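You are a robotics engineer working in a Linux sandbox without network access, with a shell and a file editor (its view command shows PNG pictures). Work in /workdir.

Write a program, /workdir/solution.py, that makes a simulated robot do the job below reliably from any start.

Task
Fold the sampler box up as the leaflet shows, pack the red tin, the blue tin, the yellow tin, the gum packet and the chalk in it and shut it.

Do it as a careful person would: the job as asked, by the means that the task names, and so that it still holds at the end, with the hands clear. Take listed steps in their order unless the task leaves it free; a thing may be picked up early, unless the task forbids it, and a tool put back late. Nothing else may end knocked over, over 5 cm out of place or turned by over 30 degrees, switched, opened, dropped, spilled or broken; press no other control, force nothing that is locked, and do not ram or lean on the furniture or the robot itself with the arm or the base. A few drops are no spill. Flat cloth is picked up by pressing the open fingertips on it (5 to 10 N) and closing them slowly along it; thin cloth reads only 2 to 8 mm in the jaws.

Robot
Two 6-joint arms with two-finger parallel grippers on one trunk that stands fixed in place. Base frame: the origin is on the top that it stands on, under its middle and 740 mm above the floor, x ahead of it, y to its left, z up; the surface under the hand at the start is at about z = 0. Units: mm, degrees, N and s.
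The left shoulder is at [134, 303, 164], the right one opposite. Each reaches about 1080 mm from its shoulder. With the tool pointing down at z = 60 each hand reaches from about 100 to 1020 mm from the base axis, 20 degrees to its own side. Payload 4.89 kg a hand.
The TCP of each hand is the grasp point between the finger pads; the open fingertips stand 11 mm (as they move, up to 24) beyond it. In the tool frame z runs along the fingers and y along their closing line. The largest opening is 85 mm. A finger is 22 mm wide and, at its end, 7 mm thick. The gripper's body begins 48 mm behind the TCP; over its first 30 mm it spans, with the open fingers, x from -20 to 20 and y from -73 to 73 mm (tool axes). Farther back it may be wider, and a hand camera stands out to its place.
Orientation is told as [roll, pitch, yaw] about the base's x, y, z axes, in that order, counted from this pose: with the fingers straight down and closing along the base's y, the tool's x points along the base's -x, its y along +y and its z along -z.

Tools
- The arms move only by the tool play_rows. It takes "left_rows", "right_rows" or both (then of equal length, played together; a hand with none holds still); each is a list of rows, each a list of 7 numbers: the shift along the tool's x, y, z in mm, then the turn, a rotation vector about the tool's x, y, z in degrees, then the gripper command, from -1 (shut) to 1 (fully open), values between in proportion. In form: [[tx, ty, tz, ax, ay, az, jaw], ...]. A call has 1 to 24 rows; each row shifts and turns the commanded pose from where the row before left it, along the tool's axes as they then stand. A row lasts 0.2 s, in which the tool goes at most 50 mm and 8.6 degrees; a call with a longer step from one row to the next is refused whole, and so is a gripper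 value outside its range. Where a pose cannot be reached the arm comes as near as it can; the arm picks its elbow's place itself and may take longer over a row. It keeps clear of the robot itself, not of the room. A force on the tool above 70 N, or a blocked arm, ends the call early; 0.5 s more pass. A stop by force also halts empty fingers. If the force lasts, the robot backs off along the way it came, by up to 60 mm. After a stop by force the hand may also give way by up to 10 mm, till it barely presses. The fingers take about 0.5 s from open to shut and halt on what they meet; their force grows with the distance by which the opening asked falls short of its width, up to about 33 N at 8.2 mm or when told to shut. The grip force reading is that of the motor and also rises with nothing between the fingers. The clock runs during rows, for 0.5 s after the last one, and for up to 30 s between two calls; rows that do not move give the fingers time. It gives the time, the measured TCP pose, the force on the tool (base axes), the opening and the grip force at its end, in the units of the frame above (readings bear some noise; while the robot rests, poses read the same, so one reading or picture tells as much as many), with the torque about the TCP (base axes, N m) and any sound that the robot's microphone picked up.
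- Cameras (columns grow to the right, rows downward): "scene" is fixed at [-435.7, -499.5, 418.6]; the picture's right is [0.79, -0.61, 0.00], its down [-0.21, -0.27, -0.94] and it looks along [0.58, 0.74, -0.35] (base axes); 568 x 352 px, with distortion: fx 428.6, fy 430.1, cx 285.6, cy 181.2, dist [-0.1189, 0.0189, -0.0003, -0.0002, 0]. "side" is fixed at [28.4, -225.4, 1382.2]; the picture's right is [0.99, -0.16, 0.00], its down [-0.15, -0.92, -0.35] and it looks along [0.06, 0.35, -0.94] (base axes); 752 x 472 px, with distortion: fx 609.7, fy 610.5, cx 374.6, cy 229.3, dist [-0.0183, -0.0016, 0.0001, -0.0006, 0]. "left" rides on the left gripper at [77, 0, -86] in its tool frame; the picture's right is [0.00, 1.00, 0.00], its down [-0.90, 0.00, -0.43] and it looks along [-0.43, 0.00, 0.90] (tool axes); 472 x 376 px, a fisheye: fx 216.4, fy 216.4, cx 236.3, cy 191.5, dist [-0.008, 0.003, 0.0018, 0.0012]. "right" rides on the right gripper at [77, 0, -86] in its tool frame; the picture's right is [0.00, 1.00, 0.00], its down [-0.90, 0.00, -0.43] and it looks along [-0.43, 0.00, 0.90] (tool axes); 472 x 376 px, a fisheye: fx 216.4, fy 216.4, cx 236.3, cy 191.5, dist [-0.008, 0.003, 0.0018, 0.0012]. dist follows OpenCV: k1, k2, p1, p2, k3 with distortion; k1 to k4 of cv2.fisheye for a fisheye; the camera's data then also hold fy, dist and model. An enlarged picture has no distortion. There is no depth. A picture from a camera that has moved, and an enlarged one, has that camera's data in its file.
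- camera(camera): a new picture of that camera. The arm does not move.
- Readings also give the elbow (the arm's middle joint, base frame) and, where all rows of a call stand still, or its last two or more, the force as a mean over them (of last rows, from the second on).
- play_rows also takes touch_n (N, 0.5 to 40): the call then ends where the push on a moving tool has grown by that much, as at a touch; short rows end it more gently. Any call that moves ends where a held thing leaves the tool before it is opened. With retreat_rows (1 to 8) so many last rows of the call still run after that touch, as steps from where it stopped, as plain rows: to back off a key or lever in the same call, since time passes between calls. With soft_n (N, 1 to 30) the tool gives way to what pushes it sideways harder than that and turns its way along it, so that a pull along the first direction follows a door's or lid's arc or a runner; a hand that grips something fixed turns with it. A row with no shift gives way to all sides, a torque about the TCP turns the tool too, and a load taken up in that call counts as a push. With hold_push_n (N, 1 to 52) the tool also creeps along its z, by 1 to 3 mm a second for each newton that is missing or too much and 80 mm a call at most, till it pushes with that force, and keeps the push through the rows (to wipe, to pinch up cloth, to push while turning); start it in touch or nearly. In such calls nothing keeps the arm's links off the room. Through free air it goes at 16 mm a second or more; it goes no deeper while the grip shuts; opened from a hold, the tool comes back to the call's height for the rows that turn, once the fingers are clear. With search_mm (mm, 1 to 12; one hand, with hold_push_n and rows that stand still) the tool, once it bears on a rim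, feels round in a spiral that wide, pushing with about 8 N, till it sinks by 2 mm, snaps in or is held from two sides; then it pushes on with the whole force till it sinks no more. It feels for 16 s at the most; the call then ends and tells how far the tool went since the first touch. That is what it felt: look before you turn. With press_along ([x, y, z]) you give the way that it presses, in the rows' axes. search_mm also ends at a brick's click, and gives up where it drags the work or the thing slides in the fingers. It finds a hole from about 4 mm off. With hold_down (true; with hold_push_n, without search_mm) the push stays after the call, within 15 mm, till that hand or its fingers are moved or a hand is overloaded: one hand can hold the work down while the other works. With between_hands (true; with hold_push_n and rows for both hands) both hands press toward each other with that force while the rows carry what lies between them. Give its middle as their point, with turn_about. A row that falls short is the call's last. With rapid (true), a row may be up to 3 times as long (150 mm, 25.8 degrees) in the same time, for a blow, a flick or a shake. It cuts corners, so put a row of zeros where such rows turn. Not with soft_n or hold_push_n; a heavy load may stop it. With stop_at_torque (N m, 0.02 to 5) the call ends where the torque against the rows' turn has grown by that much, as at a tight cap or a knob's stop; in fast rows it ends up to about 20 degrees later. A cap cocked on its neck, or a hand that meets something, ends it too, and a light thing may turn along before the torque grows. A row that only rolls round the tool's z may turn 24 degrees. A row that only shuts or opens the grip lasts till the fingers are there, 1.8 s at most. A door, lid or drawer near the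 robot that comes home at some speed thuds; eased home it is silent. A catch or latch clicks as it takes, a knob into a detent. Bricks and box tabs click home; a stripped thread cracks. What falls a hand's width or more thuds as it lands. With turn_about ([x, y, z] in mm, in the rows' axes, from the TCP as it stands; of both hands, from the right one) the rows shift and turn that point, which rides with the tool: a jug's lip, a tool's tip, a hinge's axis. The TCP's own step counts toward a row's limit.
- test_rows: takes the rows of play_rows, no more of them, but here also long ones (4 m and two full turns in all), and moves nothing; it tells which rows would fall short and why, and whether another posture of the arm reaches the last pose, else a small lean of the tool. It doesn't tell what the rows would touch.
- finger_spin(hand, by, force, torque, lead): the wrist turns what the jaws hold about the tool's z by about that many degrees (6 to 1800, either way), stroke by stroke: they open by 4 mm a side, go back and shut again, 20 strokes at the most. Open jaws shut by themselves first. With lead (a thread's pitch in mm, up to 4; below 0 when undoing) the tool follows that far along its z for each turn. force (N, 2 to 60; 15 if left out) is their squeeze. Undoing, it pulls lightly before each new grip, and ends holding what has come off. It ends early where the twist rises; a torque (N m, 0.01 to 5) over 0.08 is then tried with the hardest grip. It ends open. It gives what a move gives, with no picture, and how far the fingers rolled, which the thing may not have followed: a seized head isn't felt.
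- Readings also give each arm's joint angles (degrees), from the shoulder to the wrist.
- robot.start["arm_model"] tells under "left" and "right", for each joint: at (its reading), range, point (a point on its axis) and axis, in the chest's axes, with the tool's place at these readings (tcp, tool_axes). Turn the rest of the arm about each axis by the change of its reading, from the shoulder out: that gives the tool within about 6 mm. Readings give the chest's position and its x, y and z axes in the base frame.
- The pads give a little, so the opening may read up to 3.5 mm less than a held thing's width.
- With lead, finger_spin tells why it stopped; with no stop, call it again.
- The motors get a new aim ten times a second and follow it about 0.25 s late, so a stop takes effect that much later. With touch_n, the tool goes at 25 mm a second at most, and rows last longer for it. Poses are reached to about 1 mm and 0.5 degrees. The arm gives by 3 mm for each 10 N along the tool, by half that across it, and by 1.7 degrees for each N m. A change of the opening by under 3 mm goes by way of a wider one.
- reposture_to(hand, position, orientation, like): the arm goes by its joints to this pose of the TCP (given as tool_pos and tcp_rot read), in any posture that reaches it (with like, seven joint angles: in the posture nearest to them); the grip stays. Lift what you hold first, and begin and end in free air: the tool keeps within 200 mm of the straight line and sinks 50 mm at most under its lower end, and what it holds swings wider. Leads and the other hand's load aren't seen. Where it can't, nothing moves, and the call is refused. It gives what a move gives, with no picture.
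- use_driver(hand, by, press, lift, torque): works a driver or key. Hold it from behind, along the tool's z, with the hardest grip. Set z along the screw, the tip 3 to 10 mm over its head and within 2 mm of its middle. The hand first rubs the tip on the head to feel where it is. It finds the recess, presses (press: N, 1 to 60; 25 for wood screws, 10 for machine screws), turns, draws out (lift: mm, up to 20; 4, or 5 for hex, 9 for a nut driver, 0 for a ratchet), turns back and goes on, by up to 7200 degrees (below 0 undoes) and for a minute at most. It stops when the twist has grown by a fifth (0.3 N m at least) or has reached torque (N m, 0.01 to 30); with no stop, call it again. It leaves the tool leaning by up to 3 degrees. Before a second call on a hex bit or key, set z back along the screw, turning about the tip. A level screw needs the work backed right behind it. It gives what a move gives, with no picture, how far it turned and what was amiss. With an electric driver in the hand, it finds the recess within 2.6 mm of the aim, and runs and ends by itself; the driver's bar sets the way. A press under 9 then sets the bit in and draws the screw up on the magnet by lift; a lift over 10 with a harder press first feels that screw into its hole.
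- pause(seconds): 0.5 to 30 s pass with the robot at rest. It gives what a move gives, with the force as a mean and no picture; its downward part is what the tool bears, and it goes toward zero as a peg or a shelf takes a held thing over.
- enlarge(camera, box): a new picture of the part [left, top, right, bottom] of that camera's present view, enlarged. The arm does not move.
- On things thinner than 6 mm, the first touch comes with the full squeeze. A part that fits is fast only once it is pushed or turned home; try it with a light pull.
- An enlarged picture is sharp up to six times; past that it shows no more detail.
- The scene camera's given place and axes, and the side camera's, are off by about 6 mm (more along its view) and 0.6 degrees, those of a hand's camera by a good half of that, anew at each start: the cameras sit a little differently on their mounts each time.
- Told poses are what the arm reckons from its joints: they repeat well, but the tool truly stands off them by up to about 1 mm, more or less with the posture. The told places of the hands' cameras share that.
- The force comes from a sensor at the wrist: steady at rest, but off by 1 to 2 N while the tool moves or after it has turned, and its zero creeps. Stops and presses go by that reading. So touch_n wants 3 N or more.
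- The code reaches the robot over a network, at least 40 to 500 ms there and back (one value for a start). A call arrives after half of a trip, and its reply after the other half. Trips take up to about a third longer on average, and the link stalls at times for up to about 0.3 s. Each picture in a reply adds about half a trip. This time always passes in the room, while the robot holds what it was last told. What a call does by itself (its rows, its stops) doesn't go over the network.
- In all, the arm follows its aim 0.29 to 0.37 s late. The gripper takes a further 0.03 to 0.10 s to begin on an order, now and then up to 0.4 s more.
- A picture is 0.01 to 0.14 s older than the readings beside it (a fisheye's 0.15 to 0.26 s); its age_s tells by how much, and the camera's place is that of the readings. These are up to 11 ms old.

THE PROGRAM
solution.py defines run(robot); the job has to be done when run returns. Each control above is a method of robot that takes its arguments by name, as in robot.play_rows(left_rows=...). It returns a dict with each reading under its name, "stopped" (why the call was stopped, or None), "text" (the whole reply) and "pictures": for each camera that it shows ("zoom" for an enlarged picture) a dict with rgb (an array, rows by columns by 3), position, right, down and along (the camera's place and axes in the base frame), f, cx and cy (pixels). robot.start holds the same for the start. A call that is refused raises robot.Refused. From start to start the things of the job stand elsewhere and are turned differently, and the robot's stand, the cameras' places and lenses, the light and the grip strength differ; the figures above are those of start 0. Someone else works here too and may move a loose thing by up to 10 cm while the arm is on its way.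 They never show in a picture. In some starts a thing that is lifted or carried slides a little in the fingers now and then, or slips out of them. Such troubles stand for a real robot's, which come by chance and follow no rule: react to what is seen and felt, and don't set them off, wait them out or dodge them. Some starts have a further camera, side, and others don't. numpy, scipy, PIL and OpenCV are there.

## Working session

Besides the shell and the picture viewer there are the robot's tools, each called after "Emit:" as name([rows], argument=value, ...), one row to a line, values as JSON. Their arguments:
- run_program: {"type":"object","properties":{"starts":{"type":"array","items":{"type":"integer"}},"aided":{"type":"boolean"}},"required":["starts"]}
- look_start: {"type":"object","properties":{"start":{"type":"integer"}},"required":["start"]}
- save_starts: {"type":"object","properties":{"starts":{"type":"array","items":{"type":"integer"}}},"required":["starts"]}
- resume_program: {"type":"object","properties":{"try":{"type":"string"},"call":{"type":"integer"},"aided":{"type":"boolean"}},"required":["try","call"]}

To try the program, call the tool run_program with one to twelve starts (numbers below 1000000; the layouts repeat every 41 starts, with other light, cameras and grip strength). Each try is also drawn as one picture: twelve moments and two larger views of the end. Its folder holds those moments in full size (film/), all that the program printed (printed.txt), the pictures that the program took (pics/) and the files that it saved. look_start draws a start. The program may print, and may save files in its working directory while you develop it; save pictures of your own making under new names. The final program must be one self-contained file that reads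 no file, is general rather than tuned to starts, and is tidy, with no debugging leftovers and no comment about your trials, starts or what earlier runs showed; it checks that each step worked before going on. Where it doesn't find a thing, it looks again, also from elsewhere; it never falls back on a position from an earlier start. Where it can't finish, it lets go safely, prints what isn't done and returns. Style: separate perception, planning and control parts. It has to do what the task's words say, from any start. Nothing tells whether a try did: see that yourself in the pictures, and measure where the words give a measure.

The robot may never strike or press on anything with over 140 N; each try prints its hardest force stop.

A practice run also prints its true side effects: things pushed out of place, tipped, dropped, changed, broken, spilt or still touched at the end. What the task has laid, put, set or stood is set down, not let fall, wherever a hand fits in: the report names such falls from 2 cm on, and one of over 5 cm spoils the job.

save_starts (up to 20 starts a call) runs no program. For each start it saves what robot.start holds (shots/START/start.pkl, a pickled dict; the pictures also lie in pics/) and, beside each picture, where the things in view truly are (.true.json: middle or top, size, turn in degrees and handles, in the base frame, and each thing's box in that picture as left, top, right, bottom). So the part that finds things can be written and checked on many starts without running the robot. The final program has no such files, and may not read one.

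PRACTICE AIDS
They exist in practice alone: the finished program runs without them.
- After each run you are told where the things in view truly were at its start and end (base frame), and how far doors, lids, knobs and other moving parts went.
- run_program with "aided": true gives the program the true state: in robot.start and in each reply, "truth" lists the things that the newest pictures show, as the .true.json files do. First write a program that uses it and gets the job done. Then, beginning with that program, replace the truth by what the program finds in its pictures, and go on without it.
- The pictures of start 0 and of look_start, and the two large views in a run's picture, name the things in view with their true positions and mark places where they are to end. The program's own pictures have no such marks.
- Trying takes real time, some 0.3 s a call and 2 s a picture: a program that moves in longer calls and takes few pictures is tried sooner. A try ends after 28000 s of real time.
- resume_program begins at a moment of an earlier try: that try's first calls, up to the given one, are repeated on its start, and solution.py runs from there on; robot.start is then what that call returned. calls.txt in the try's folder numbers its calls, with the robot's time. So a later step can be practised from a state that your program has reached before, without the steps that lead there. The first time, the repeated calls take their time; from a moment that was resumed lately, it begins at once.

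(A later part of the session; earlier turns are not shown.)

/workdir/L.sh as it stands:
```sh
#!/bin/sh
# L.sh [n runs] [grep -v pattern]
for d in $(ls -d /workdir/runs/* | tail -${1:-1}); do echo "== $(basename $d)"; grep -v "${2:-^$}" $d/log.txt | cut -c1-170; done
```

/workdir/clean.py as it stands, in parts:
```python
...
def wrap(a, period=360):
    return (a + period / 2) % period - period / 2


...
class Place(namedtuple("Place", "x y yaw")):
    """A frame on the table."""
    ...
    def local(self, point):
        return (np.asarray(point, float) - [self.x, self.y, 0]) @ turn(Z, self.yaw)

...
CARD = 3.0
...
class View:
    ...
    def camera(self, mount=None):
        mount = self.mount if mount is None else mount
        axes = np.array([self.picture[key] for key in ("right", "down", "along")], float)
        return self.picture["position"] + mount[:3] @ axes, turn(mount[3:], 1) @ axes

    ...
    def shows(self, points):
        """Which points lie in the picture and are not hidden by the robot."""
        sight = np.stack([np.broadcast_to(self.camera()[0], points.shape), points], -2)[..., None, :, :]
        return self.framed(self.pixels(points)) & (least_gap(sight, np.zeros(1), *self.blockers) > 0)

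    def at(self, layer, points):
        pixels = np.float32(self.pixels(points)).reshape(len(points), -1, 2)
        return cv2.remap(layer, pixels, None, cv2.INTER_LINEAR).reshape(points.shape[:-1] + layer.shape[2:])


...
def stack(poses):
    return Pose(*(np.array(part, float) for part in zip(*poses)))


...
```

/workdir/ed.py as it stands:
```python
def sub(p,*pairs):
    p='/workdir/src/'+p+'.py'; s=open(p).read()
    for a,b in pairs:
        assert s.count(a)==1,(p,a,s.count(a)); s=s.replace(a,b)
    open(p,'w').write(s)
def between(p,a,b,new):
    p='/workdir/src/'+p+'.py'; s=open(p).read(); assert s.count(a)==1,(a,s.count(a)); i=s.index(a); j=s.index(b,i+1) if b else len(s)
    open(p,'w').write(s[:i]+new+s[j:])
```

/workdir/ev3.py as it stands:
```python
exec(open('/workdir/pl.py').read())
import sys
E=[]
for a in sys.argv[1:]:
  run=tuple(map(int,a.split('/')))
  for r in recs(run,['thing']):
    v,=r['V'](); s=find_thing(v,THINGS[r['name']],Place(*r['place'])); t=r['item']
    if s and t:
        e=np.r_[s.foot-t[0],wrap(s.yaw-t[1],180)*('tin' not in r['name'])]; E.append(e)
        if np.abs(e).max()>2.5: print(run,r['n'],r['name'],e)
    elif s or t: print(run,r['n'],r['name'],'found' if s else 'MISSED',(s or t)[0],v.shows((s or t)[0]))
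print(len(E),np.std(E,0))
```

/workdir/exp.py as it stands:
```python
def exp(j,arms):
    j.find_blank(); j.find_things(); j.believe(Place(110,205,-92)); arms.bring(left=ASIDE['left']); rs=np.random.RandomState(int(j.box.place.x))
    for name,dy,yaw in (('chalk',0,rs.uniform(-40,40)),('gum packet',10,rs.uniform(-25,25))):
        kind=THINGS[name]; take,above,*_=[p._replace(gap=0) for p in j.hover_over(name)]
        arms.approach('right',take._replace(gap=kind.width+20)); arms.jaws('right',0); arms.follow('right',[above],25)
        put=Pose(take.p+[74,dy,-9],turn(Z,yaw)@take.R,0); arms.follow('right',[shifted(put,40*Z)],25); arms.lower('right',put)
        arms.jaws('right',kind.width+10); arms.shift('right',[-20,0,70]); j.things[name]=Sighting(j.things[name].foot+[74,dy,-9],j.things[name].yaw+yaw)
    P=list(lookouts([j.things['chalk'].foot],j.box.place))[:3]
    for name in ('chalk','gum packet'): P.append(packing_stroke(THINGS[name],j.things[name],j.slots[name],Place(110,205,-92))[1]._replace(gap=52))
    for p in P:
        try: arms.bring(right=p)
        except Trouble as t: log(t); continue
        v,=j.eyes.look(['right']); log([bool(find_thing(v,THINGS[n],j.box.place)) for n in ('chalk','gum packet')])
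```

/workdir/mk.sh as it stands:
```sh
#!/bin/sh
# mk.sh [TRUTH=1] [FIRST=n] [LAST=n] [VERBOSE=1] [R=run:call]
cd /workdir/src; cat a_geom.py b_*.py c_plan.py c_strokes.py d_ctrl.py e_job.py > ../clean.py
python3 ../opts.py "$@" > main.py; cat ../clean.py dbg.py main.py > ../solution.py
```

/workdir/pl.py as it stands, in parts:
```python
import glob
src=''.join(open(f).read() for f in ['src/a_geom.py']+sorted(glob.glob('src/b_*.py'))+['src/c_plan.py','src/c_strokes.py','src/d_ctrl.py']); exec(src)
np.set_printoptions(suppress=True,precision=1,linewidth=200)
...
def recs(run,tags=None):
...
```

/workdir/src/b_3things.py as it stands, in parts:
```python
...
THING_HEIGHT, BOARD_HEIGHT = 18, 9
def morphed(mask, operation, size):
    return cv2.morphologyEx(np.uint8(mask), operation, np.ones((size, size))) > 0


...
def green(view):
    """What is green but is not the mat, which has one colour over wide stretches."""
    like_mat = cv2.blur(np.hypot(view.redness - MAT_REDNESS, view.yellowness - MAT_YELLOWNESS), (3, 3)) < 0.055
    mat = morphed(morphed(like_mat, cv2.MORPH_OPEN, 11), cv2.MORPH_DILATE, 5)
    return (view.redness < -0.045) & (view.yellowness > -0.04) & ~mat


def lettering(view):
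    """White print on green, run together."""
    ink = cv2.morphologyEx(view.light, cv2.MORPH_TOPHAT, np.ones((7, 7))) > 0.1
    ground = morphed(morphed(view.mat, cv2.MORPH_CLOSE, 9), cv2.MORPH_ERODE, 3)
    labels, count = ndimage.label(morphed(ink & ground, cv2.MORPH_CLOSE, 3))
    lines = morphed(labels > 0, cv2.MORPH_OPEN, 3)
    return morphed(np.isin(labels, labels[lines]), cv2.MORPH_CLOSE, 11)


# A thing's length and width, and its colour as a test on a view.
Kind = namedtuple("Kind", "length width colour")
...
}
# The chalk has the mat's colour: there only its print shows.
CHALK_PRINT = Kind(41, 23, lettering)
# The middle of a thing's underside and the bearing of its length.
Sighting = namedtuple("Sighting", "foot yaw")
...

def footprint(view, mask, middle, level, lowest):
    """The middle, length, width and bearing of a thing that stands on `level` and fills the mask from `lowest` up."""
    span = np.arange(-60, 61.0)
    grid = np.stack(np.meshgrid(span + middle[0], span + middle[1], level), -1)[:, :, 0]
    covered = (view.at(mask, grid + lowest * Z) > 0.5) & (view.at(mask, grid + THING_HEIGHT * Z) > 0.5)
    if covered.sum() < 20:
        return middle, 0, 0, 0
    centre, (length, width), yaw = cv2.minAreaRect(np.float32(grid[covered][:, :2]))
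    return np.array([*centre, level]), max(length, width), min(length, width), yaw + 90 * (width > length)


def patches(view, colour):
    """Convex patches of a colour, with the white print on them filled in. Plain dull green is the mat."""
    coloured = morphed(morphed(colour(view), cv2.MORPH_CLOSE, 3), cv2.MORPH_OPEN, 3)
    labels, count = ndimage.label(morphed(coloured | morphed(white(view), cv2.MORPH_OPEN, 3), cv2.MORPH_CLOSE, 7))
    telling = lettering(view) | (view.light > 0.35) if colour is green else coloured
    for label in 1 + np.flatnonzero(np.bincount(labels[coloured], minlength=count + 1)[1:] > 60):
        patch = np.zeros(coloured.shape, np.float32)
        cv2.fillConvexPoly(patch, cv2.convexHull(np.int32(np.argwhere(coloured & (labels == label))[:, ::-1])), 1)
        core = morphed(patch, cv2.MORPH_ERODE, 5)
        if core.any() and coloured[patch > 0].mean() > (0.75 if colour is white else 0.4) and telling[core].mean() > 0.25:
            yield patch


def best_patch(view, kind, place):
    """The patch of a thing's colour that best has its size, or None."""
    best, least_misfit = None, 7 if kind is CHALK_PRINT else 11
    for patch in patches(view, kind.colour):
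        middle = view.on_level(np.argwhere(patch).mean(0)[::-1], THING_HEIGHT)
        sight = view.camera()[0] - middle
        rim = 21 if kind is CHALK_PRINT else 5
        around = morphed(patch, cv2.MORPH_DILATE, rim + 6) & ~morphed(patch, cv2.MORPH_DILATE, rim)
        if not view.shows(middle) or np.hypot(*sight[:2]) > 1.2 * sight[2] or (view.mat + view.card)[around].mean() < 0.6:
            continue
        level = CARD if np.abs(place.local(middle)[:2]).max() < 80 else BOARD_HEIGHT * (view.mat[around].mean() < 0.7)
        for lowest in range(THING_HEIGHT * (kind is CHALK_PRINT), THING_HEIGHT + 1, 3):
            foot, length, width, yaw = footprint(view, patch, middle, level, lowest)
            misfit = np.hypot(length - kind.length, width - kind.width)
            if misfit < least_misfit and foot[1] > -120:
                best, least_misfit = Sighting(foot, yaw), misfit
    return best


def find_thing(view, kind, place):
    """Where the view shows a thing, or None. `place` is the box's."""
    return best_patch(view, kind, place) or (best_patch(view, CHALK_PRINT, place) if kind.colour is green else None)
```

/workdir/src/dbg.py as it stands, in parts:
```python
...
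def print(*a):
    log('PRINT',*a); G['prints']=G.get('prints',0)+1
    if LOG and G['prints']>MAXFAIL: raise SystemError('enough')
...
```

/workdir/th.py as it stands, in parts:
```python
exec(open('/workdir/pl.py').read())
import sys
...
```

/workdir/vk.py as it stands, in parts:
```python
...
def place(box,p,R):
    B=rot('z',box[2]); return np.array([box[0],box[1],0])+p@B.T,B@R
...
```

```bash
cd /workdir && export OMP_NUM_THREADS=1 && python3 - <<'E'
exec(open('ed.py').read())
f='src/b_3things.py'
between('b_3things','def lettering(view):',"# A thing's length and width",'''def lettering(view):
    """How strongly each pixel shows white print on green."""
    ink = cv2.morphologyEx(view.light, cv2.MORPH_TOPHAT, np.ones((11, 11)))
    return np.float32(np.minimum(ink, 0.4) * morphed(view.mat, cv2.MORPH_CLOSE, 13))


''')
sub('b_3things',('''# The chalk has the mat's colour: there only its print shows.
CHALK_PRINT = Kind(41, 23, lettering)
''',''),('telling = lettering(view) |','telling = (lettering(view) > 0.1) |'),('7 if kind is CHALK_PRINT else 11','11'),
('''        rim = 21 if kind is CHALK_PRINT else 5
''',''),('rim + 6','11'),('MORPH_DILATE, rim)','MORPH_DILATE, 5)'),('THING_HEIGHT * (kind is CHALK_PRINT)','0'),('> 0.25:\n            yield','> 0.15:\n            yield'))
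s=open(f).read(); i=s.index('def find_thing')
open(f,'w').write(s[:i]+'''def chalk_on_mat(view):
    """The chalk has the mat's colour, so there it is found by its two lines of print."""
    span = np.arange(-200, 200.0)
    grid = np.stack(np.meshgrid(span, span, 0), -1)[:, :, 0]
    tops = grid + view.camera()[0] * [1, 1, 0] + THING_HEIGHT * Z
    ink = cv2.GaussianBlur(view.at(lettering(view), tops), (0, 0), 2)
    best, best_match = None, 0.75
    for yaw in range(0, 360, 4):
        along, across, _ = np.moveaxis(Place(0, 0, yaw).local(grid[175:226, 175:226]), -1, 0)
        lines = (np.abs(np.abs(across) - 7) < 4) & (np.abs(along) < np.where(across > 0, 20, 13.5))
        _, match, _, (column, row) = cv2.minMaxLoc(
            cv2.matchTemplate(ink, cv2.GaussianBlur(np.float32(lines), (0, 0), 2), cv2.TM_CCOEFF_NORMED)
            * (cv2.blur(ink, (21, 21))[25:-25, 25:-25] > 0.06))
        if match > best_match:
            best, best_match = Sighting(tops[row + 25, column + 25] * [1, 1, 0], yaw), match
    DBG.append(best_match)
    return best


DBG=[]
def find_thing(view, kind, place):
    """Where the view shows a thing, or None. `place` is the box's."""
    return best_patch(view, kind, place) or (chalk_on_mat(view) if kind.colour is green else None)


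''')
E
cat > t.py <<'E'
exec(open('/workdir/pl.py').read().replace('exec(src)','exec(src.replace("None, 0.75","None, 0.1"))'))
for run in [(51,6),(51,9),(51,12),(51,34),(50,37),(50,26)]:
    seen=set()
    for r in recs(run,['thing']):
        if r['n'] in seen or (run[0]==51 and r['name']!='chalk'): continue
        seen.add(r['n']); v,=r['V'](); t=time.process_time(); s=chalk_on_mat(v); t=time.process_time()-t
        if s: print(run,r['n'],'%.2f'%DBG[-1],*((s.foot-r['item'][0],round(wrap(s.yaw-r['item'][1],180))) if r['name']=='chalk' and r['item'] else ('at',s.foot)))
print(t)
E
python3 t.py
```

```text
(51, 6) 46 0.97 [-0.4  3.  -9. ] -3
(51, 6) 72 0.95 [-1.1 -1.5  0. ] -3
(51, 6) 78 0.95 [-0.8 -0.7  0. ] -3
(51, 6) 81 0.97 [-1.6 -2.4  0. ] -3
(51, 6) 84 0.94 [-0.5 -1.2  0. ] 1
(51, 9) 42 0.97 [ 0.5  1.  -9. ] -3
(51, 9) 50 0.97 [ 0.2  5.  -9. ] 1
(51, 9) 79 0.94 [1.  0.8 0. ] 0
(51, 9) 82 0.94 [0.7 1.6 0. ] 0
(51, 9) 85 0.31 [-255.2  367.4    0. ] 88
(51, 9) 88 0.97 [1.  0.9 0. ] 0
(51, 9) 91 0.94 [1.3 1.2 0. ] 0
(51, 12) 47 0.98 [ 0.7  2.6 -9. ] -1
(51, 12) 76 0.90 [ 0.1 -1.7  0. ] -4
(51, 12) 82 0.90 [ 0.3 -1.3  0. ] 0
(51, 12) 85 0.96 [-0.4 -2.3  0. ] 0
(51, 12) 88 0.91 [ 0.6 -2.2  0. ] -4
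(51, 34) 42 0.97 [ 0.7  1.7 -9. ] -1
(51, 34) 50 0.97 [-0.7  5.6 -9. ] -1
(51, 34) 75 0.95 [-0.6  0.9  0. ] -4
(51, 34) 78 0.92 [0.2 1.7 0. ] 0
(51, 34) 84 0.96 [0.3 0.6 0. ] 0
(51, 34) 87 0.89 [0.7 1.7 0. ] -4
(50, 37) 540 0.64 at [373.1 315.4   0. ]
(50, 37) 561 0.56 at [ 90.1 315.4   0. ]
(50, 37) 565 0.70 at [109.2 -26.6   0. ]
(50, 37) 584 0.52 at [ 58.5 -15.4   0. ]
(50, 37) 588 0.77 at [229.8 -53.7   0. ]
(50, 37) 606 0.91 at [232.2 -63.8   0. ]
(50, 37) 610 0.95 at [228.7 -61.2   0. ]
(50, 37) 632 0.60 at [190.2 305.1   0. ]
(50, 37) 636 0.97 [ 0.5  3.3 -9. ] 0
(50, 37) 657 0.97 [ 0.4  0.6 -3. ] -1
(50, 37) 660 0.76 at [ 70.1 175.8   0. ]
(50, 26) 42 0.89 at [323.3 271.8   0. ]
(50, 26) 45 0.97 at [322. 269.   0.]
(50, 26) 522 0.64 at [ 66.2 324.1   0. ]
(50, 26) 547 0.67 at [ 56.8 -13.7   0. ]
(50, 26) 551 0.61 at [321.4 283.9   0. ]
(50, 26) 570 0.66 at [56.9  0.4  0. ]
(50, 26) 574 0.95 at [322.  271.8   0. ]
(50, 26) 596 0.53 at [ 55.5 313.3   0. ]
(50, 26) 600 0.97 [ 1.3  4.7 -9. ] 0
(50, 26) 621 0.97 [ 1.9  2.7 -3. ] -3
(50, 26) 624 0.78 at [ 79.  179.1   0. ]
0.24708298999999911
```

```bash
cd /workdir && export OMP_NUM_THREADS=1 && python3 - <<'E'
exec(open('ed.py').read())
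sub('b_3things',('    DBG.append(best_match)\n',''),('DBG=[]\n',''),('None, 0.75','None, 0.85'),
('def chalk_on_mat(view):','def chalk_by_print(view, place):'),('chalk_on_mat(view)','chalk_by_print(view, place)'),
('''            best, best_match = Sighting(tops[row + 25, column + 25] * [1, 1, 0], yaw), match
''','''            middle = tops[row + 25, column + 25]
            best, best_match = Sighting(np.r_[middle[:2], CARD * in_box(middle, place)], yaw), match
'''),
('level = CARD if np.abs(place.local(middle)[:2]).max() < 80 else','level = CARD if in_box(middle, place) else'),
('def footprint(','''def in_box(point, place):
    return np.abs(place.local(point)[:2]).max() < 80


def footprint('''))
E
python3 ev3.py 51/6 51/9 51/12 51/34 50/20 50/26 50/37 50/11 50/8 | grep -v 'tin\|gum'; ./mk.sh MAXFAIL=8; cat opts.py | head -20
```

```text
(51, 6) 72 chalk [-1.1 -1.5  0.  -3. ]
(51, 6) 75 chalk MISSED [346. 331.   0.] True
(51, 6) 78 chalk [-0.8 -0.7  0.  -3. ]
(51, 6) 81 chalk [-1.6 -2.4  0.  -3. ]
(51, 9) 85 chalk MISSED [377.  87.   0.] False
(51, 12) 76 chalk [ 0.1 -1.7  0.  -4. ]
(51, 12) 79 chalk MISSED [354. 351.   0.] True
(51, 12) 88 chalk [ 0.6 -2.2  0.  -4. ]
(51, 34) 42 chalk [ 0.2  0.3  0.  -3. ]
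(51, 34) 75 chalk [-0.6  0.9  0.  -4. ]
(51, 34) 81 chalk MISSED [398. 116.   0.] False
(51, 34) 87 chalk [ 0.7  1.7  0.  -4. ]
(50, 26) 621 chalk [ 1.6 -0.1  0.   3. ]
(50, 37) 42 chalk MISSED [229. -60.   9.] False
(50, 37) 45 chalk MISSED [229. -60.   9.] False
(50, 37) 48 chalk MISSED [229. -60.   9.] False
151 [0.9 1.5 0.  1.2]
import sys,pickle,glob,numpy as np
o=dict(TRUTH='0',FIRST='0',LAST='99',VERBOSE='0',STATE='None',MAXFAIL='3'); o.update(a.split('=') for a in sys.argv[1:])
def plain(x):
    if isinstance(x,dict): return {k:plain(v) for k,v in x.items()}
    if isinstance(x,(list,tuple,np.ndarray)): return [plain(v) for v in x]
    return x if isinstance(x,int) else round(float(x),3)
if 'R' in o:
    r,n=o.pop('R').split(':'); R=[x for x in pickle.load(open('/workdir/runs/'+r+'/rec.pkl','rb')) if x['tag']=='survey' and x['n']<=int(n)][-1]
    o['STATE']=repr(plain(dict(n=int(n),edge=R['edge'],box=R.get('est') or R['true'],mounts={v[0]:v[2] for v in R['views']},things=R['things'])))
for k,v in o.items(): print(k,'=',v)
if o.get('EXP'): print(open('/workdir/exp.py').read()); print("Job.steps=lambda s:[('exp',lambda:exp(s,s.arms))]")
```

Emit:
run_program(starts=[6,7,8,12,16,29,34,35], aided=true)

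```text
start 6: the program ran to its end; ended at 1536 s after 744 calls; force stops 0; side effects: none; picture: runs/052_start6/film.png
truly, at the start (base frame, mm): sampler box middle [90.0, 243.0, 2.0], turned -173.0 degrees; tin middle [281.0, 30.0, 18.0], turned 76.0 degrees; sampler box inside top [90.0, 241.0, 3.0], turned -173.0 degrees; tin middle [279.0, 100.0, 18.0], turned 91.0 degrees; tin middle [278.0, 170.0, 18.0], turned 106.0 degrees; gum packet middle [276.0, 247.0, 18.0], turned 91.0 degrees; chalk middle [274.0, 330.0, 18.0], turned 91.0 degrees; leaflet middle [519.0, 209.0, 133.0], turned -83.0 degrees; order board middle [277.0, 180.0, 7.0], turned 91.0 degrees; sampler box left lid wing middle [210.0, 46.0, 2.0], turned to 0.0 degrees (shut 90.0, open 0.0); tube socket middle [359.0, -230.0, 21.0], turned -90.0 degrees; sampler box left back ear middle [207.0, 151.0, 2.0], turned to 0.0 degrees (shut 90.0, open 0.0); yoke middle [284.0, -222.0, 16.0], turned -90.0 degrees; sampler box left front ear middle [182.0, 362.0, 2.0], turned to -0.0 degrees (shut 90.0, open 0.0); empty paint tube middle [189.0, -198.0, 45.0], turned -90.0 degrees; sampler box left side middle [195.0, 255.0, 2.0], turned to 0.0 degrees (shut 90.0, open 0.0)
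truly, at the end (base frame, mm): sampler box middle [107.0, 211.0, 2.0], turned 172.0 degrees; tin middle [156.0, 224.0, 12.0], turned 159.0 degrees; sampler box inside top [107.0, 209.0, 3.0], turned 172.0 degrees; tin middle [109.0, 232.0, 12.0], turned 174.0 degrees; tin middle [61.0, 238.0, 12.0], turned -171.0 degrees; gum packet middle [135.0, 168.0, 12.0], turned 173.0 degrees; chalk middle [68.0, 176.0, 12.0], turned 173.0 degrees; sampler box lid middle [107.0, 206.0, 46.0], turned to 91.8 degrees (shut 90.0, open 0.0); sampler box left lid wing middle [184.0, 198.0, 28.0], turned to 87.7 degrees (shut 90.0, open 0.0); sampler box left side middle [188.0, 200.0, 26.0], turned to 89.4 degrees (shut 90.0, open 0.0); sampler box left back ear middle [151.0, 126.0, 26.0], turned to 90.0 degrees (shut 90.0, open 0.0); sampler box wall top middle [118.0, 289.0, 50.0], turned to 90.9 degrees (shut 90.0, open 0.0); sampler box back wall middle [96.0, 130.0, 26.0], turned to 90.5 degrees (shut 90.0, open 0.0); sampler box left front ear middle [170.0, 281.0, 26.0], turned to 89.6 degrees (shut 90.0, open 0.0); sampler box lid flap middle [116.0, 278.0, 24.0], turned to 98.8 degrees (shut 90.0, open 0.0); sampler box inner wall middle [117.0, 285.0, 26.0], turned to 88.3 degrees (shut 90.0, open 0.0)
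truly, parts that move: sampler box left lid wing turns from 90 (shut) to 0 (open) degrees: 0 at the start, 0 to 95 on the way, 87.7 at the end; sampler box left back ear turns from 90 (shut) to 0 (open) degrees: 0 at the start, -13.6 to 144.6 on the way, 90 at the end; sampler box left front ear turns from 90 (shut) to 0 (open) degrees: -0 at the start, -13.6 to 146.5 on the way, 89.6 at the end; sampler box left side turns from 90 (shut) to 0 (open) degrees: 0 at the start, 0 to 141.1 on the way, 89.4 at the end; sampler box right side turns from 90 (shut) to 0 (open) degrees: 0 at the start, 0 to 142.8 on the way, 89.5 at the end; sampler box right front ear turns from 90 (shut) to 0 (open) degrees: -0 at the start, -18.6 to 145.2 on the way, 89.6 at the end; sampler box right back ear turns from 90 (shut) to 0 (open) degrees: 0 at the start, -18.5 to 144.7 on the way, 86.9 at the end; sampler box front wall turns from 90 (shut) to 0 (open) degrees: -0 at the start, -0 to 90 on the way, 89.4 at the end

start 7: the program ran to its end; ended at 1476 s after 770 calls; force stops 0; side effects: none; picture: runs/052_start7/film.png
truly, at the start (base frame, mm): sampler box middle [146.0, 199.0, 2.0], turned 174.0 degrees; tin middle [359.0, 404.0, 18.0], turned -110.0 degrees; sampler box inside top [146.0, 197.0, 3.0], turned 174.0 degrees; tin middle [354.0, 334.0, 18.0], turned -95.0 degrees; tin middle [348.0, 264.0, 18.0], turned -80.0 degrees; gum packet middle [342.0, 187.0, 18.0], turned -95.0 degrees; chalk middle [335.0, 105.0, 18.0], turned -95.0 degrees; leaflet middle [601.0, 241.0, 133.0], turned -97.0 degrees; tube socket middle [409.0, -230.0, 21.0], turned -90.0 degrees; yoke middle [334.0, -222.0, 16.0], turned -90.0 degrees; sampler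 box left back ear middle [240.0, 83.0, 2.0], turned to 0.0 degrees (shut 90.0, open 0.0); sampler box left lid wing middle [219.0, -19.0, 2.0], turned to 0.0 degrees (shut 90.0, open 0.0); empty paint tube middle [239.0, -198.0, 45.0], turned -90.0 degrees; order board middle [347.0, 254.0, 7.0], turned -95.0 degrees; sampler box left side middle [251.0, 188.0, 2.0], turned to 0.0 degrees (shut 90.0, open 0.0); painting t-shirt middle [138.0, 674.0, 38.0], its own corners (two of the hem, then the upper outer ends) [[130.0, 754.0, 6.0], [141.0, 682.0, 5.0], [40.0, 625.0, 5.0], [214.0, 729.0, 5.0]], the middle of its top edge [114.0, 586.0, 12.0], 20% lying open
truly, at the end (base frame, mm): sampler box middle [106.0, 212.0, 2.0], turned 172.0 degrees; tin middle [61.0, 238.0, 12.0], turned -27.0 degrees; sampler box inside top [105.0, 210.0, 3.0], turned 172.0 degrees; tin middle [108.0, 233.0, 12.0], turned -15.0 degrees; tin middle [152.0, 227.0, 12.0], turned 2.0 degrees; gum packet middle [65.0, 180.0, 12.0], turned -8.0 degrees; chalk middle [135.0, 170.0, 12.0], turned -8.0 degrees; sampler box lid middle [105.0, 207.0, 46.0], turned to 91.9 degrees (shut 90.0, open 0.0); sampler box left lid wing middle [182.0, 199.0, 28.0], turned to 87.7 degrees (shut 90.0, open 0.0); sampler box left side middle [187.0, 201.0, 26.0], turned to 89.4 degrees (shut 90.0, open 0.0); sampler box left back ear middle [149.0, 127.0, 26.0], turned to 90.0 degrees (shut 90.0, open 0.0); sampler box wall top middle [117.0, 290.0, 50.0], turned to 90.3 degrees (shut 90.0, open 0.0); sampler box back wall middle [94.0, 131.0, 26.0], turned to 90.5 degrees (shut 90.0, open 0.0); sampler box left front ear middle [169.0, 282.0, 26.0], turned to 89.6 degrees (shut 90.0, open 0.0); sampler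 box lid flap middle [115.0, 278.0, 24.0], turned to 100.8 degrees (shut 90.0, open 0.0); sampler box inner wall middle [116.0, 286.0, 26.0], turned to 88.9 degrees (shut 90.0, open 0.0)
truly, parts that move: sampler box left back ear turns from 90 (shut) to 0 (open) degrees: 0 at the start, -13 to 146.1 on the way, 90 at the end; sampler box left lid wing turns from 90 (shut) to 0 (open) degrees: 0 at the start, 0 to 95.5 on the way, 87.7 at the end; sampler box left side turns from 90 (shut) to 0 (open) degrees: 0 at the start, 0 to 140.8 on the way, 89.4 at the end; sampler box right back ear turns from 90 (shut) to 0 (open) degrees: 0 at the start, -14.1 to 143.8 on the way, 86.9 at the end; sampler box right side turns from 90 (shut) to 0 (open) degrees: 0 at the start, 0 to 141.3 on the way, 89.4 at the end; sampler box right lid wing turns from 90 (shut) to 0 (open) degrees: 0 at the start, 0 to 96.3 on the way, 87.3 at the end; sampler box back wall turns from 90 (shut) to 0 (open) degrees: -0 at the start, -1.2 to 90.5 on the way, 90.5 at the end; sampler box lid turns from 90 (shut) to 0 (open) degrees: 0 at the start, -1.4 to 91.9 on the way, 91.9 at the end

start 8: the program ran to its end; ended at 1323 s after 726 calls; force stops 0; side effects: none; picture: runs/052_start8/film.png
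truly, at the start (base frame, mm): sampler box middle [66.0, 191.0, 2.0], turned 169.0 degrees; tin middle [324.0, 572.0, 18.0], turned -112.0 degrees; sampler box inside top [65.0, 189.0, 3.0], turned 169.0 degrees; tin middle [315.0, 503.0, 18.0], turned -97.0 degrees; tin middle [306.0, 433.0, 18.0], turned -82.0 degrees; gum packet middle [296.0, 357.0, 18.0], turned -97.0 degrees; chalk middle [285.0, 275.0, 18.0], turned -97.0 degrees; leaflet middle [547.0, 239.0, 133.0], turned -99.0 degrees; painting t-shirt middle [88.0, 674.0, 38.0], its own corners (two of the hem, then the upper outer ends) [[80.0, 754.0, 6.0], [91.0, 682.0, 5.0], [-10.0, 625.0, 5.0], [164.0, 729.0, 5.0]], the middle of its top edge [64.0, 586.0, 12.0], 20% lying open; sampler box left back ear middle [150.0, 68.0, 2.0], turned to 0.0 degrees (shut 90.0, open 0.0); basket middle [79.0, 678.0, 35.0], turned 180.0 degrees; tube socket middle [359.0, -230.0, 21.0], turned -90.0 degrees; sampler box left side middle [169.0, 171.0, 2.0], turned to 0.0 degrees (shut 90.0, open 0.0); yoke middle [284.0, -222.0, 16.0], turned -90.0 degrees; empty paint tube middle [189.0, -198.0, 45.0], turned -90.0 degrees; sampler box left lid wing middle [121.0, -33.0, 2.0], turned to 0.0 degrees (shut 90.0, open 0.0)
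truly, at the end (base frame, mm): sampler box middle [106.0, 209.0, 2.0], turned 171.0 degrees; tin middle [59.0, 237.0, 12.0], turned -32.0 degrees; sampler box inside top [106.0, 207.0, 3.0], turned 171.0 degrees; tin middle [109.0, 231.0, 12.0], turned -17.0 degrees; tin middle [155.0, 222.0, 12.0], turned -1.0 degrees; gum packet middle [67.0, 175.0, 12.0], turned -9.0 degrees; chalk middle [135.0, 164.0, 12.0], turned -8.0 degrees; sampler box lid middle [106.0, 204.0, 47.0], turned to 91.4 degrees (shut 90.0, open 0.0); sampler box left lid wing middle [183.0, 195.0, 28.0], turned to 87.7 degrees (shut 90.0, open 0.0); sampler box left side middle [187.0, 196.0, 26.0], turned to 89.4 degrees (shut 90.0, open 0.0); sampler box left back ear middle [149.0, 123.0, 26.0], turned to 90.0 degrees (shut 90.0, open 0.0); sampler box wall top middle [118.0, 286.0, 50.0], turned to 89.9 degrees (shut 90.0, open 0.0); sampler box back wall middle [94.0, 128.0, 26.0], turned to 90.5 degrees (shut 90.0, open 0.0); sampler box left front ear middle [170.0, 278.0, 26.0], turned to 89.6 degrees (shut 90.0, open 0.0); sampler box lid flap middle [117.0, 277.0, 25.0], turned to 96.5 degrees (shut 90.0, open 0.0); sampler box inner wall middle [118.0, 282.0, 26.0], turned to 89.3 degrees (shut 90.0, open 0.0)
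truly, parts that move: sampler box left back ear turns from 90 (shut) to 0 (open) degrees: 0 at the start, -12.5 to 143.2 on the way, 90 at the end; sampler box left side turns from 90 (shut) to 0 (open) degrees: 0 at the start, 0 to 140.5 on the way, 89.4 at the end; sampler box left lid wing turns from 90 (shut) to 0 (open) degrees: 0 at the start, 0 to 96.3 on the way, 87.7 at the end; sampler box left front ear turns from 90 (shut) to 0 (open) degrees: -0 at the start, -12.5 to 145.4 on the way, 89.6 at the end; sampler box front wall turns from 90 (shut) to 0 (open) degrees: -0 at the start, -0 to 89.9 on the way, 89.4 at the end; sampler box right side turns from 90 (shut) to 0 (open) degrees: 0 at the start, 0 to 142.4 on the way, 89.4 at the end; sampler box right front ear turns from 90 (shut) to 0 (open) degrees: -0 at the start, -17.5 to 145.1 on the way, 89.6 at the end; sampler box right back ear turns from 90 (shut) to 0 (open) degrees: 0 at the start, -17.5 to 144.1 on the way, 87 at the end

start 12: the program ran to its end; ended at 1353 s after 738 calls; force stops 0; side effects: none; picture: runs/052_start12/film.png
truly, at the start (base frame, mm): sampler box middle [96.0, 249.0, 2.0], turned -180.0 degrees; tin middle [275.0, 51.0, 18.0], turned 74.0 degrees; sampler box inside top [96.0, 248.0, 3.0], turned -180.0 degrees; tin middle [276.0, 121.0, 18.0], turned 89.0 degrees; tin middle [278.0, 191.0, 18.0], turned 104.0 degrees; gum packet middle [279.0, 268.0, 18.0], turned 89.0 degrees; chalk middle [281.0, 351.0, 18.0], turned 89.0 degrees; leaflet middle [491.0, 274.0, 133.0], turned -87.0 degrees; order board middle [278.0, 201.0, 7.0], turned 89.0 degrees; sampler box left front ear middle [201.0, 358.0, 2.0], turned to -0.0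 degrees (shut 90.0, open 0.0); sampler box left back ear middle [202.0, 145.0, 2.0], turned to 0.0 degrees (shut 90.0, open 0.0); sampler box left lid wing middle [193.0, 41.0, 2.0], turned to 0.0 degrees (shut 90.0, open 0.0); sampler box left side middle [202.0, 250.0, 2.0], turned to 0.0 degrees (shut 90.0, open 0.0); tube socket middle [359.0, -230.0, 21.0], turned -90.0 degrees
truly, at the end (base frame, mm): sampler box middle [107.0, 209.0, 2.0], turned 172.0 degrees; tin middle [155.0, 226.0, 12.0], turned 156.0 degrees; sampler box inside top [107.0, 207.0, 3.0], turned 172.0 degrees; tin middle [110.0, 231.0, 12.0], turned 171.0 degrees; tin middle [60.0, 237.0, 12.0], turned -174.0 degrees; gum packet middle [133.0, 167.0, 12.0], turned 172.0 degrees; chalk middle [66.0, 175.0, 12.0], turned 172.0 degrees; sampler box lid middle [107.0, 204.0, 46.0], turned to 92.0 degrees (shut 90.0, open 0.0); sampler box left lid wing middle [184.0, 196.0, 28.0], turned to 87.7 degrees (shut 90.0, open 0.0); sampler box left side middle [188.0, 197.0, 26.0], turned to 89.4 degrees (shut 90.0, open 0.0); sampler box left back ear middle [151.0, 124.0, 26.0], turned to 90.0 degrees (shut 90.0, open 0.0); sampler box wall top middle [118.0, 286.0, 50.0], turned to 90.9 degrees (shut 90.0, open 0.0); sampler box back wall middle [96.0, 128.0, 26.0], turned to 90.5 degrees (shut 90.0, open 0.0); sampler box left front ear middle [170.0, 279.0, 26.0], turned to 89.6 degrees (shut 90.0, open 0.0); sampler box lid flap middle [117.0, 276.0, 24.0], turned to 98.8 degrees (shut 90.0, open 0.0); sampler box inner wall middle [118.0, 283.0, 26.0], turned to 88.3 degrees (shut 90.0, open 0.0)
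truly, parts that move: sampler box left front ear turns from 90 (shut) to 0 (open) degrees: -0 at the start, -12.8 to 146.6 on the way, 89.6 at the end; sampler box left back ear turns from 90 (shut) to 0 (open) degrees: 0 at the start, -12.7 to 145.1 on the way, 90 at the end; sampler box left lid wing turns from 90 (shut) to 0 (open) degrees: 0 at the start, 0 to 93.9 on the way, 87.7 at the end; sampler box left side turns from 90 (shut) to 0 (open) degrees: 0 at the start, 0 to 140.6 on the way, 89.4 at the end; sampler box right side turns from 90 (shut) to 0 (open) degrees: 0 at the start, 0 to 142.4 on the way, 89.4 at the end; sampler box right back ear turns from 90 (shut) to 0 (open) degrees: 0 at the start, -17.4 to 144.6 on the way, 87.1 at the end; sampler box right front ear turns from 90 (shut) to 0 (open) degrees: -0 at the start, -17.4 to 143.7 on the way, 89.6 at the end; sampler box right lid wing turns from 90 (shut) to 0 (open) degrees: 0 at the start, 0 to 96.4 on the way, 87.3 at the end

start 16: the program ran to its end; ended at 45 s after 25 calls; force stops 0; side effects: none; picture: runs/052_start16/film.png
truly, at the start (base frame, mm): sampler box middle [104.0, 255.0, 2.0], turned 175.0 degrees; tin middle [385.0, 497.0, 18.0], turned -113.0 degrees; sampler box inside top [104.0, 253.0, 3.0], turned 175.0 degrees; tin middle [376.0, 427.0, 18.0], turned -98.0 degrees; tin middle [366.0, 358.0, 18.0], turned -83.0 degrees; gum packet middle [356.0, 281.0, 18.0], turned -98.0 degrees; chalk middle [345.0, 199.0, 18.0], turned -98.0 degrees; painting t-shirt middle [138.0, 674.0, 38.0], its own corners (two of the hem, then the upper outer ends) [[130.0, 754.0, 6.0], [141.0, 682.0, 5.0], [40.0, 625.0, 5.0], [214.0, 729.0,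 5.0]], the middle of its top edge [114.0, 586.0, 12.0], 20% lying open; basket middle [129.0, 678.0, 35.0], turned 180.0 degrees; leaflet middle [558.0, 267.0, 133.0], turned -87.0 degrees; tube socket middle [409.0, -230.0, 21.0], turned -90.0 degrees; yoke middle [334.0, -222.0, 16.0], turned -90.0 degrees
truly, at the end (base frame, mm): sampler box middle [104.0, 255.0, 2.0], turned 175.0 degrees; tin middle [385.0, 497.0, 18.0], turned -113.0 degrees; sampler box inside top [104.0, 253.0, 3.0], turned 175.0 degrees; tin middle [376.0, 427.0, 18.0], turned -98.0 degrees; tin middle [366.0, 358.0, 18.0], turned -83.0 degrees; gum packet middle [356.0, 281.0, 18.0], turned -98.0 degrees; chalk middle [345.0, 199.0, 18.0], turned -98.0 degrees; sampler box left back ear middle [200.0, 141.0, 2.0], turned to 0.0 degrees (shut 90.0, open 0.0); sampler box left side middle [209.0, 246.0, 2.0], turned to 0.0 degrees (shut 90.0, open 0.0); sampler box back wall middle [95.0, 149.0, 2.0], turned to -0.0 degrees (shut 90.0, open 0.0); sampler box left lid wing middle [182.0, 38.0, 2.0], turned to 0.0 degrees (shut 90.0, open 0.0); sampler box right side middle [-2.0, 264.0, 2.0], turned to 0.0 degrees (shut 90.0, open 0.0); sampler box right back ear middle [-10.0, 159.0, 2.0], turned to 0.0 degrees (shut 90.0, open 0.0); sampler box lid middle [87.0, 49.0, 2.0], turned to 0.0 degrees (shut 90.0, open 0.0); sampler box left front ear middle [218.0, 353.0, 2.0], turned to -0.0 degrees (shut 90.0, open 0.0); sampler box right front ear middle [7.0, 371.0, 2.0], turned to -0.0 degrees (shut 90.0, open 0.0)
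truly, parts that move: sampler box back wall turns from 90 (shut) to 0 (open) degrees: -0 at the start, -0 to -0 on the way, -0 at the end; sampler box left back ear turns from 90 (shut) to 0 (open) degrees: 0 at the start, 0 to 0 on the way, 0 at the end; sampler box lid turns from 90 (shut) to 0 (open) degrees: 0 at the start, 0 to 0 on the way, 0 at the end; sampler box left lid wing turns from 90 (shut) to 0 (open) degrees: 0 at the start, 0 to 0 on the way, 0 at the end; sampler box left side turns from 90 (shut) to 0 (open) degrees: 0 at the start, 0 to 0 on the way, 0 at the end; sampler box right lid wing turns from 90 (shut) to 0 (open) degrees: 0 at the start, 0 to 0 on the way, 0 at the end; sampler box lid flap turns from 90 (shut) to 0 (open) degrees: 0 at the start, 0 to 0 on the way, 0 at the end; sampler box right side turns from 90 (shut) to 0 (open) degrees: 0 at the start, 0 to 0 on the way, 0 at the end

start 29: the program ran to its end; ended at 1455 s after 781 calls; force stops 0; side effects: none; picture: runs/052_start29/film.png
truly, at the start (base frame, mm): sampler box middle [119.0, 235.0, 2.0], turned 162.0 degrees; tin middle [343.0, 422.0, 18.0], turned -110.0 degrees; sampler box inside top [118.0, 234.0, 3.0], turned 162.0 degrees; tin middle [337.0, 352.0, 18.0], turned -95.0 degrees; tin middle [331.0, 282.0, 18.0], turned -80.0 degrees; gum packet middle [324.0, 206.0, 18.0], turned -95.0 degrees; chalk middle [317.0, 123.0, 18.0], turned -95.0 degrees; leaflet middle [561.0, 248.0, 133.0], turned -101.0 degrees; painting t-shirt middle [138.0, 724.0, 38.0], its own corners (two of the hem, then the upper outer ends) [[130.0, 804.0, 6.0], [141.0, 732.0, 5.0], [40.0, 675.0, 5.0], [214.0, 779.0, 5.0]], the middle of its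 top edge [114.0, 636.0, 12.0], 20% lying open; basket middle [129.0, 728.0, 35.0], turned 180.0 degrees; order board middle [330.0, 272.0, 7.0], turned -95.0 degrees; tube socket middle [409.0, -180.0, 21.0], turned -90.0 degrees; sampler box left side middle [219.0, 202.0, 2.0], turned to 0.0 degrees (shut 90.0, open 0.0); yoke middle [334.0, -172.0, 16.0], turned -90.0 degrees; sampler box left back ear middle [186.0, 102.0, 2.0], turned to 0.0 degrees (shut 90.0, open 0.0); empty paint tube middle [239.0, -148.0, 45.0], turned -90.0 degrees
truly, at the end (base frame, mm): sampler box middle [106.0, 212.0, 2.0], turned 172.0 degrees; tin middle [60.0, 241.0, 12.0], turned -28.0 degrees; sampler box inside top [106.0, 210.0, 3.0], turned 172.0 degrees; tin middle [107.0, 233.0, 12.0], turned -14.0 degrees; tin middle [155.0, 228.0, 12.0], turned 2.0 degrees; gum packet middle [67.0, 179.0, 12.0], turned -9.0 degrees; chalk middle [135.0, 169.0, 12.0], turned -9.0 degrees; sampler box lid middle [105.0, 207.0, 47.0], turned to 91.7 degrees (shut 90.0, open 0.0); sampler box left lid wing middle [183.0, 199.0, 28.0], turned to 87.7 degrees (shut 90.0, open 0.0); sampler box left side middle [187.0, 200.0, 26.0], turned to 89.4 degrees (shut 90.0, open 0.0); sampler box left back ear middle [149.0, 127.0, 26.0], turned to 90.0 degrees (shut 90.0, open 0.0); sampler box wall top middle [117.0, 289.0, 50.0], turned to 91.0 degrees (shut 90.0, open 0.0); sampler box back wall middle [94.0, 131.0, 26.0], turned to 90.5 degrees (shut 90.0, open 0.0); sampler box left front ear middle [169.0, 282.0, 26.0], turned to 89.6 degrees (shut 90.0, open 0.0); sampler box lid flap middle [115.0, 278.0, 25.0], turned to 101.5 degrees (shut 90.0, open 0.0); sampler box inner wall middle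 [117.0, 286.0, 26.0], turned to 88.1 degrees (shut 90.0, open 0.0)
truly, parts that move: sampler box left side turns from 90 (shut) to 0 (open) degrees: 0 at the start, 0 to 140.4 on the way, 89.4 at the end; sampler box left back ear turns from 90 (shut) to 0 (open) degrees: 0 at the start, -12.2 to 143.4 on the way, 90 at the end; sampler box back wall turns from 90 (shut) to 0 (open) degrees: -0 at the start, -1.8 to 90.5 on the way, 90.5 at the end; sampler box left lid wing turns from 90 (shut) to 0 (open) degrees: 0 at the start, 0 to 97.3 on the way, 87.7 at the end; sampler box lid turns from 90 (shut) to 0 (open) degrees: 0 at the start, -1.3 to 91.7 on the way, 91.7 at the end; sampler box right back ear turns from 90 (shut) to 0 (open) degrees: 0 at the start, -18.1 to 146.3 on the way, 86.9 at the end; sampler box right lid wing turns from 90 (shut) to 0 (open) degrees: 0 at the start, 0 to 97.7 on the way, 87.3 at the end; sampler box left front ear turns from 90 (shut) to 0 (open) degrees: -0 at the start, -12.2 to 146.3 on the way, 89.6 at the end

start 34: the program ran to its end; ended at 1291 s after 730 calls; force stops 0; side effects: none; picture: runs/052_start34/film.png
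truly, at the start (base frame, mm): sampler box middle [91.0, 249.0, 2.0], turned 163.0 degrees; tin middle [307.0, 416.0, 18.0], turned -102.0 degrees; sampler box inside top [91.0, 248.0, 3.0], turned 163.0 degrees; tin middle [311.0, 346.0, 18.0], turned -87.0 degrees; tin middle [315.0, 276.0, 18.0], turned -72.0 degrees; gum packet middle [319.0, 199.0, 18.0], turned -87.0 degrees; chalk middle [324.0, 116.0, 18.0], turned -87.0 degrees; leaflet middle [522.0, 229.0, 133.0], turned -98.0 degrees; tube socket middle [359.0, -230.0, 21.0], turned -90.0 degrees; yoke middle [284.0, -222.0, 16.0], turned -90.0 degrees; order board middle [315.0, 266.0, 7.0], turned -87.0 degrees; empty paint tube middle [189.0, -198.0, 45.0], turned -90.0 degrees; sampler box left back ear middle [161.0, 117.0, 2.0], turned to 0.0 degrees (shut 90.0, open 0.0); sampler box left side middle [192.0, 218.0, 2.0], turned to 0.0 degrees (shut 90.0, open 0.0); sampler box left lid wing middle [120.0, 21.0, 2.0], turned to 0.0 degrees (shut 90.0, open 0.0); brass nozzle middle [189.0, -258.0, 29.0], turned -90.0 degrees
truly, at the end (base frame, mm): sampler box middle [104.0, 208.0, 2.0], turned 172.0 degrees; tin middle [59.0, 239.0, 12.0], turned -35.0 degrees; sampler box inside top [104.0, 207.0, 3.0], turned 172.0 degrees; tin middle [105.0, 231.0, 12.0], turned -5.0 degrees; tin middle [153.0, 224.0, 12.0], turned 10.0 degrees; gum packet middle [64.0, 175.0, 12.0], turned -8.0 degrees; chalk middle [132.0, 165.0, 12.0], turned -9.0 degrees; sampler box lid middle [104.0, 204.0, 47.0], turned to 91.6 degrees (shut 90.0, open 0.0); sampler box left lid wing middle [181.0, 195.0, 28.0], turned to 87.7 degrees (shut 90.0, open 0.0); sampler box left side middle [185.0, 196.0, 26.0],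 turned to 89.4 degrees (shut 90.0, open 0.0); sampler box left back ear middle [147.0, 123.0, 26.0], turned to 90.0 degrees (shut 90.0, open 0.0); sampler box wall top middle [116.0, 286.0, 50.0], turned to 90.9 degrees (shut 90.0, open 0.0); sampler box back wall middle [92.0, 128.0, 26.0], turned to 90.5 degrees (shut 90.0, open 0.0); sampler box left front ear middle [168.0, 278.0, 26.0], turned to 89.6 degrees (shut 90.0, open 0.0); sampler box lid flap middle [114.0, 276.0, 25.0], turned to 98.1 degrees (shut 90.0, open 0.0); sampler box inner wall middle [115.0, 282.0, 26.0], turned to 88.3 degrees (shut 90.0, open 0.0)
truly, parts that move: sampler box left back ear turns from 90 (shut) to 0 (open) degrees: 0 at the start, -13.7 to 143.4 on the way, 90 at the end; sampler box left side turns from 90 (shut) to 0 (open) degrees: 0 at the start, 0 to 141.1 on the way, 89.4 at the end; sampler box left lid wing turns from 90 (shut) to 0 (open) degrees: 0 at the start, 0 to 98.1 on the way, 87.7 at the end; sampler box right back ear turns from 90 (shut) to 0 (open) degrees: 0 at the start, -18 to 144.8 on the way, 90 at the end; sampler box right lid wing turns from 90 (shut) to 0 (open) degrees: 0 at the start, 0 to 96.1 on the way, 87.7 at the end; sampler box back wall turns from 90 (shut) to 0 (open) degrees: -0 at the start, -1 to 90.5 on the way, 90.5 at the end; sampler box right side turns from 90 (shut) to 0 (open) degrees: 0 at the start, 0 to 142.6 on the way, 89.5 at the end; sampler box lid turns from 90 (shut) to 0 (open) degrees: 0 at the start, -1.5 to 91.6 on the way, 91.6 at the end

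start 35: the program ran to its end; ended at 1446 s after 725 calls; force stops 0; side effects: none; picture: runs/052_start35/film.png
truly, at the start (base frame, mm): sampler box middle [64.0, 254.0, 2.0], turned 166.0 degrees; tin middle [276.0, -27.0, 18.0], turned 77.0 degrees; sampler box inside top [64.0, 252.0, 3.0], turned 166.0 degrees; tin middle [273.0, 43.0, 18.0], turned 92.0 degrees; tin middle [270.0, 113.0, 18.0], turned 107.0 degrees; gum packet middle [267.0, 190.0, 18.0], turned 92.0 degrees; chalk middle [264.0, 273.0, 18.0], turned 92.0 degrees; leaflet middle [487.0, 270.0, 133.0], turned -78.0 degrees; order board middle [270.0, 123.0, 7.0], turned 92.0 degrees; tube socket middle [359.0, -230.0, 21.0], turned -90.0 degrees; yoke middle [284.0, -222.0, 16.0], turned -90.0 degrees; sampler box left back ear middle [142.0, 126.0, 2.0], turned to 0.0 degrees (shut 90.0, open 0.0); painting t-shirt middle [88.0, 674.0, 38.0], its own corners (two of the hem, then the upper outer ends) [[80.0, 754.0, 6.0], [91.0, 682.0, 5.0], [-10.0, 625.0, 5.0], [164.0, 729.0, 5.0]], the middle of its top edge [64.0, 586.0, 12.0], 20% lying open; empty paint tube middle [189.0, -198.0, 45.0], turned -90.0 degrees
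truly, at the end (base frame, mm): sampler box middle [106.0, 209.0, 2.0], turned 172.0 degrees; tin middle [156.0, 224.0, 12.0], turned 160.0 degrees; sampler box inside top [106.0, 207.0, 3.0], turned 172.0 degrees; tin middle [109.0, 230.0, 12.0], turned 175.0 degrees; tin middle [63.0, 235.0, 12.0], turned -171.0 degrees; gum packet middle [135.0, 165.0, 12.0], turned 172.0 degrees; chalk middle [67.0, 175.0, 12.0], turned 173.0 degrees; sampler box lid middle [106.0, 204.0, 46.0], turned to 92.0 degrees (shut 90.0, open 0.0); sampler box left lid wing middle [183.0, 196.0, 28.0], turned to 87.7 degrees (shut 90.0, open 0.0); sampler box left side middle [187.0, 197.0, 26.0], turned to 89.4 degrees (shut 90.0, open 0.0); sampler box left back ear middle [150.0, 124.0, 26.0], turned to 90.0 degrees (shut 90.0, open 0.0); sampler box wall top middle [117.0, 287.0, 50.0], turned to 90.6 degrees (shut 90.0, open 0.0); sampler box back wall middle [95.0, 128.0, 26.0], turned to 90.5 degrees (shut 90.0, open 0.0); sampler box lid flap middle [116.0, 276.0, 24.0], turned to 98.4 degrees (shut 90.0, open 0.0); sampler box inner wall middle [117.0, 283.0, 26.0], turned to 88.5 degrees (shut 90.0, open 0.0); sampler box front wall middle [118.0, 290.0, 26.0], turned to 89.4 degrees (shut 90.0, open 0.0)
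truly, parts that move: sampler box left back ear turns from 90 (shut) to 0 (open) degrees: 0 at the start, -13.1 to 145.1 on the way, 90 at the end; sampler box back wall turns from 90 (shut) to 0 (open) degrees: -0 at the start, -1.4 to 90.5 on the way, 90.5 at the end; sampler box right back ear turns from 90 (shut) to 0 (open) degrees: 0 at the start, -15.1 to 145.6 on the way, 90 at the end; sampler box lid turns from 90 (shut) to 0 (open) degrees: 0 at the start, -1.2 to 92 on the way, 92 at the end; sampler box right lid wing turns from 90 (shut) to 0 (open) degrees: 0 at the start, 0 to 96.8 on the way, 87.7 at the end; sampler box left lid wing turns from 90 (shut) to 0 (open) degrees: 0 at the start, 0 to 94.3 on the way, 87.7 at the end; sampler box right side turns from 90 (shut) to 0 (open) degrees: 0 at the start, 0 to 141.8 on the way, 89.4 at the end; sampler box lid flap turns from 90 (shut) to 0 (open) degrees: 0 at the start, 0 to 167.4 on the way, 98.4 at the end
```

```bash
cd /workdir; cp clean.py v052.py; ./L.sh 8 ' S \[\|STEP\|room\|BLANK'
```

```text
== 052_start12
366   !! None click, click [-8.4  3.3 47. ]
738 PRINT The box is folded, packed and shut.
738 END t=1352 real 1458
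== 052_start16
23 PRINT Gave up: the blank is not to be seen. Not done: find the blank; find the things; fold up the sides and their ears; lock the front wall; crease the lid; pack the 
25 END t=45 real 54
== 052_start29
379   !! None click, click [ 1.5  0.8 -2.3]
781 PRINT The box is folded, packed and shut.
781 END t=1454 real 1412
== 052_start34
359   !! None click, click [ 1.2  2.2 -3.5]
730 PRINT The box is folded, packed and shut.
730 END t=1291 real 1334
== 052_start35
354   !! None click, click [ 1.   0.8 -2.3]
656   thing yellow tin [129.2 257.8   3. ] err [1.2 4.8 0.  0. ]
725 PRINT The box is folded, packed and shut.
725 END t=1445 real 1387
== 052_start6
371   !! None click, click [ 1.3  1.5 -1.1]
744 PRINT The box is folded, packed and shut.
744 END t=1535 real 1440
== 052_start7
359   !! None click, click [-2.4 -0.2 20.7]
770 PRINT The box is folded, packed and shut.
770 END t=1475 real 1443
== 052_start8
350   !! None click, click [-7.6  1.  47.6]
726 PRINT The box is folded, packed and shut.
726 END t=1322 real 1422
```

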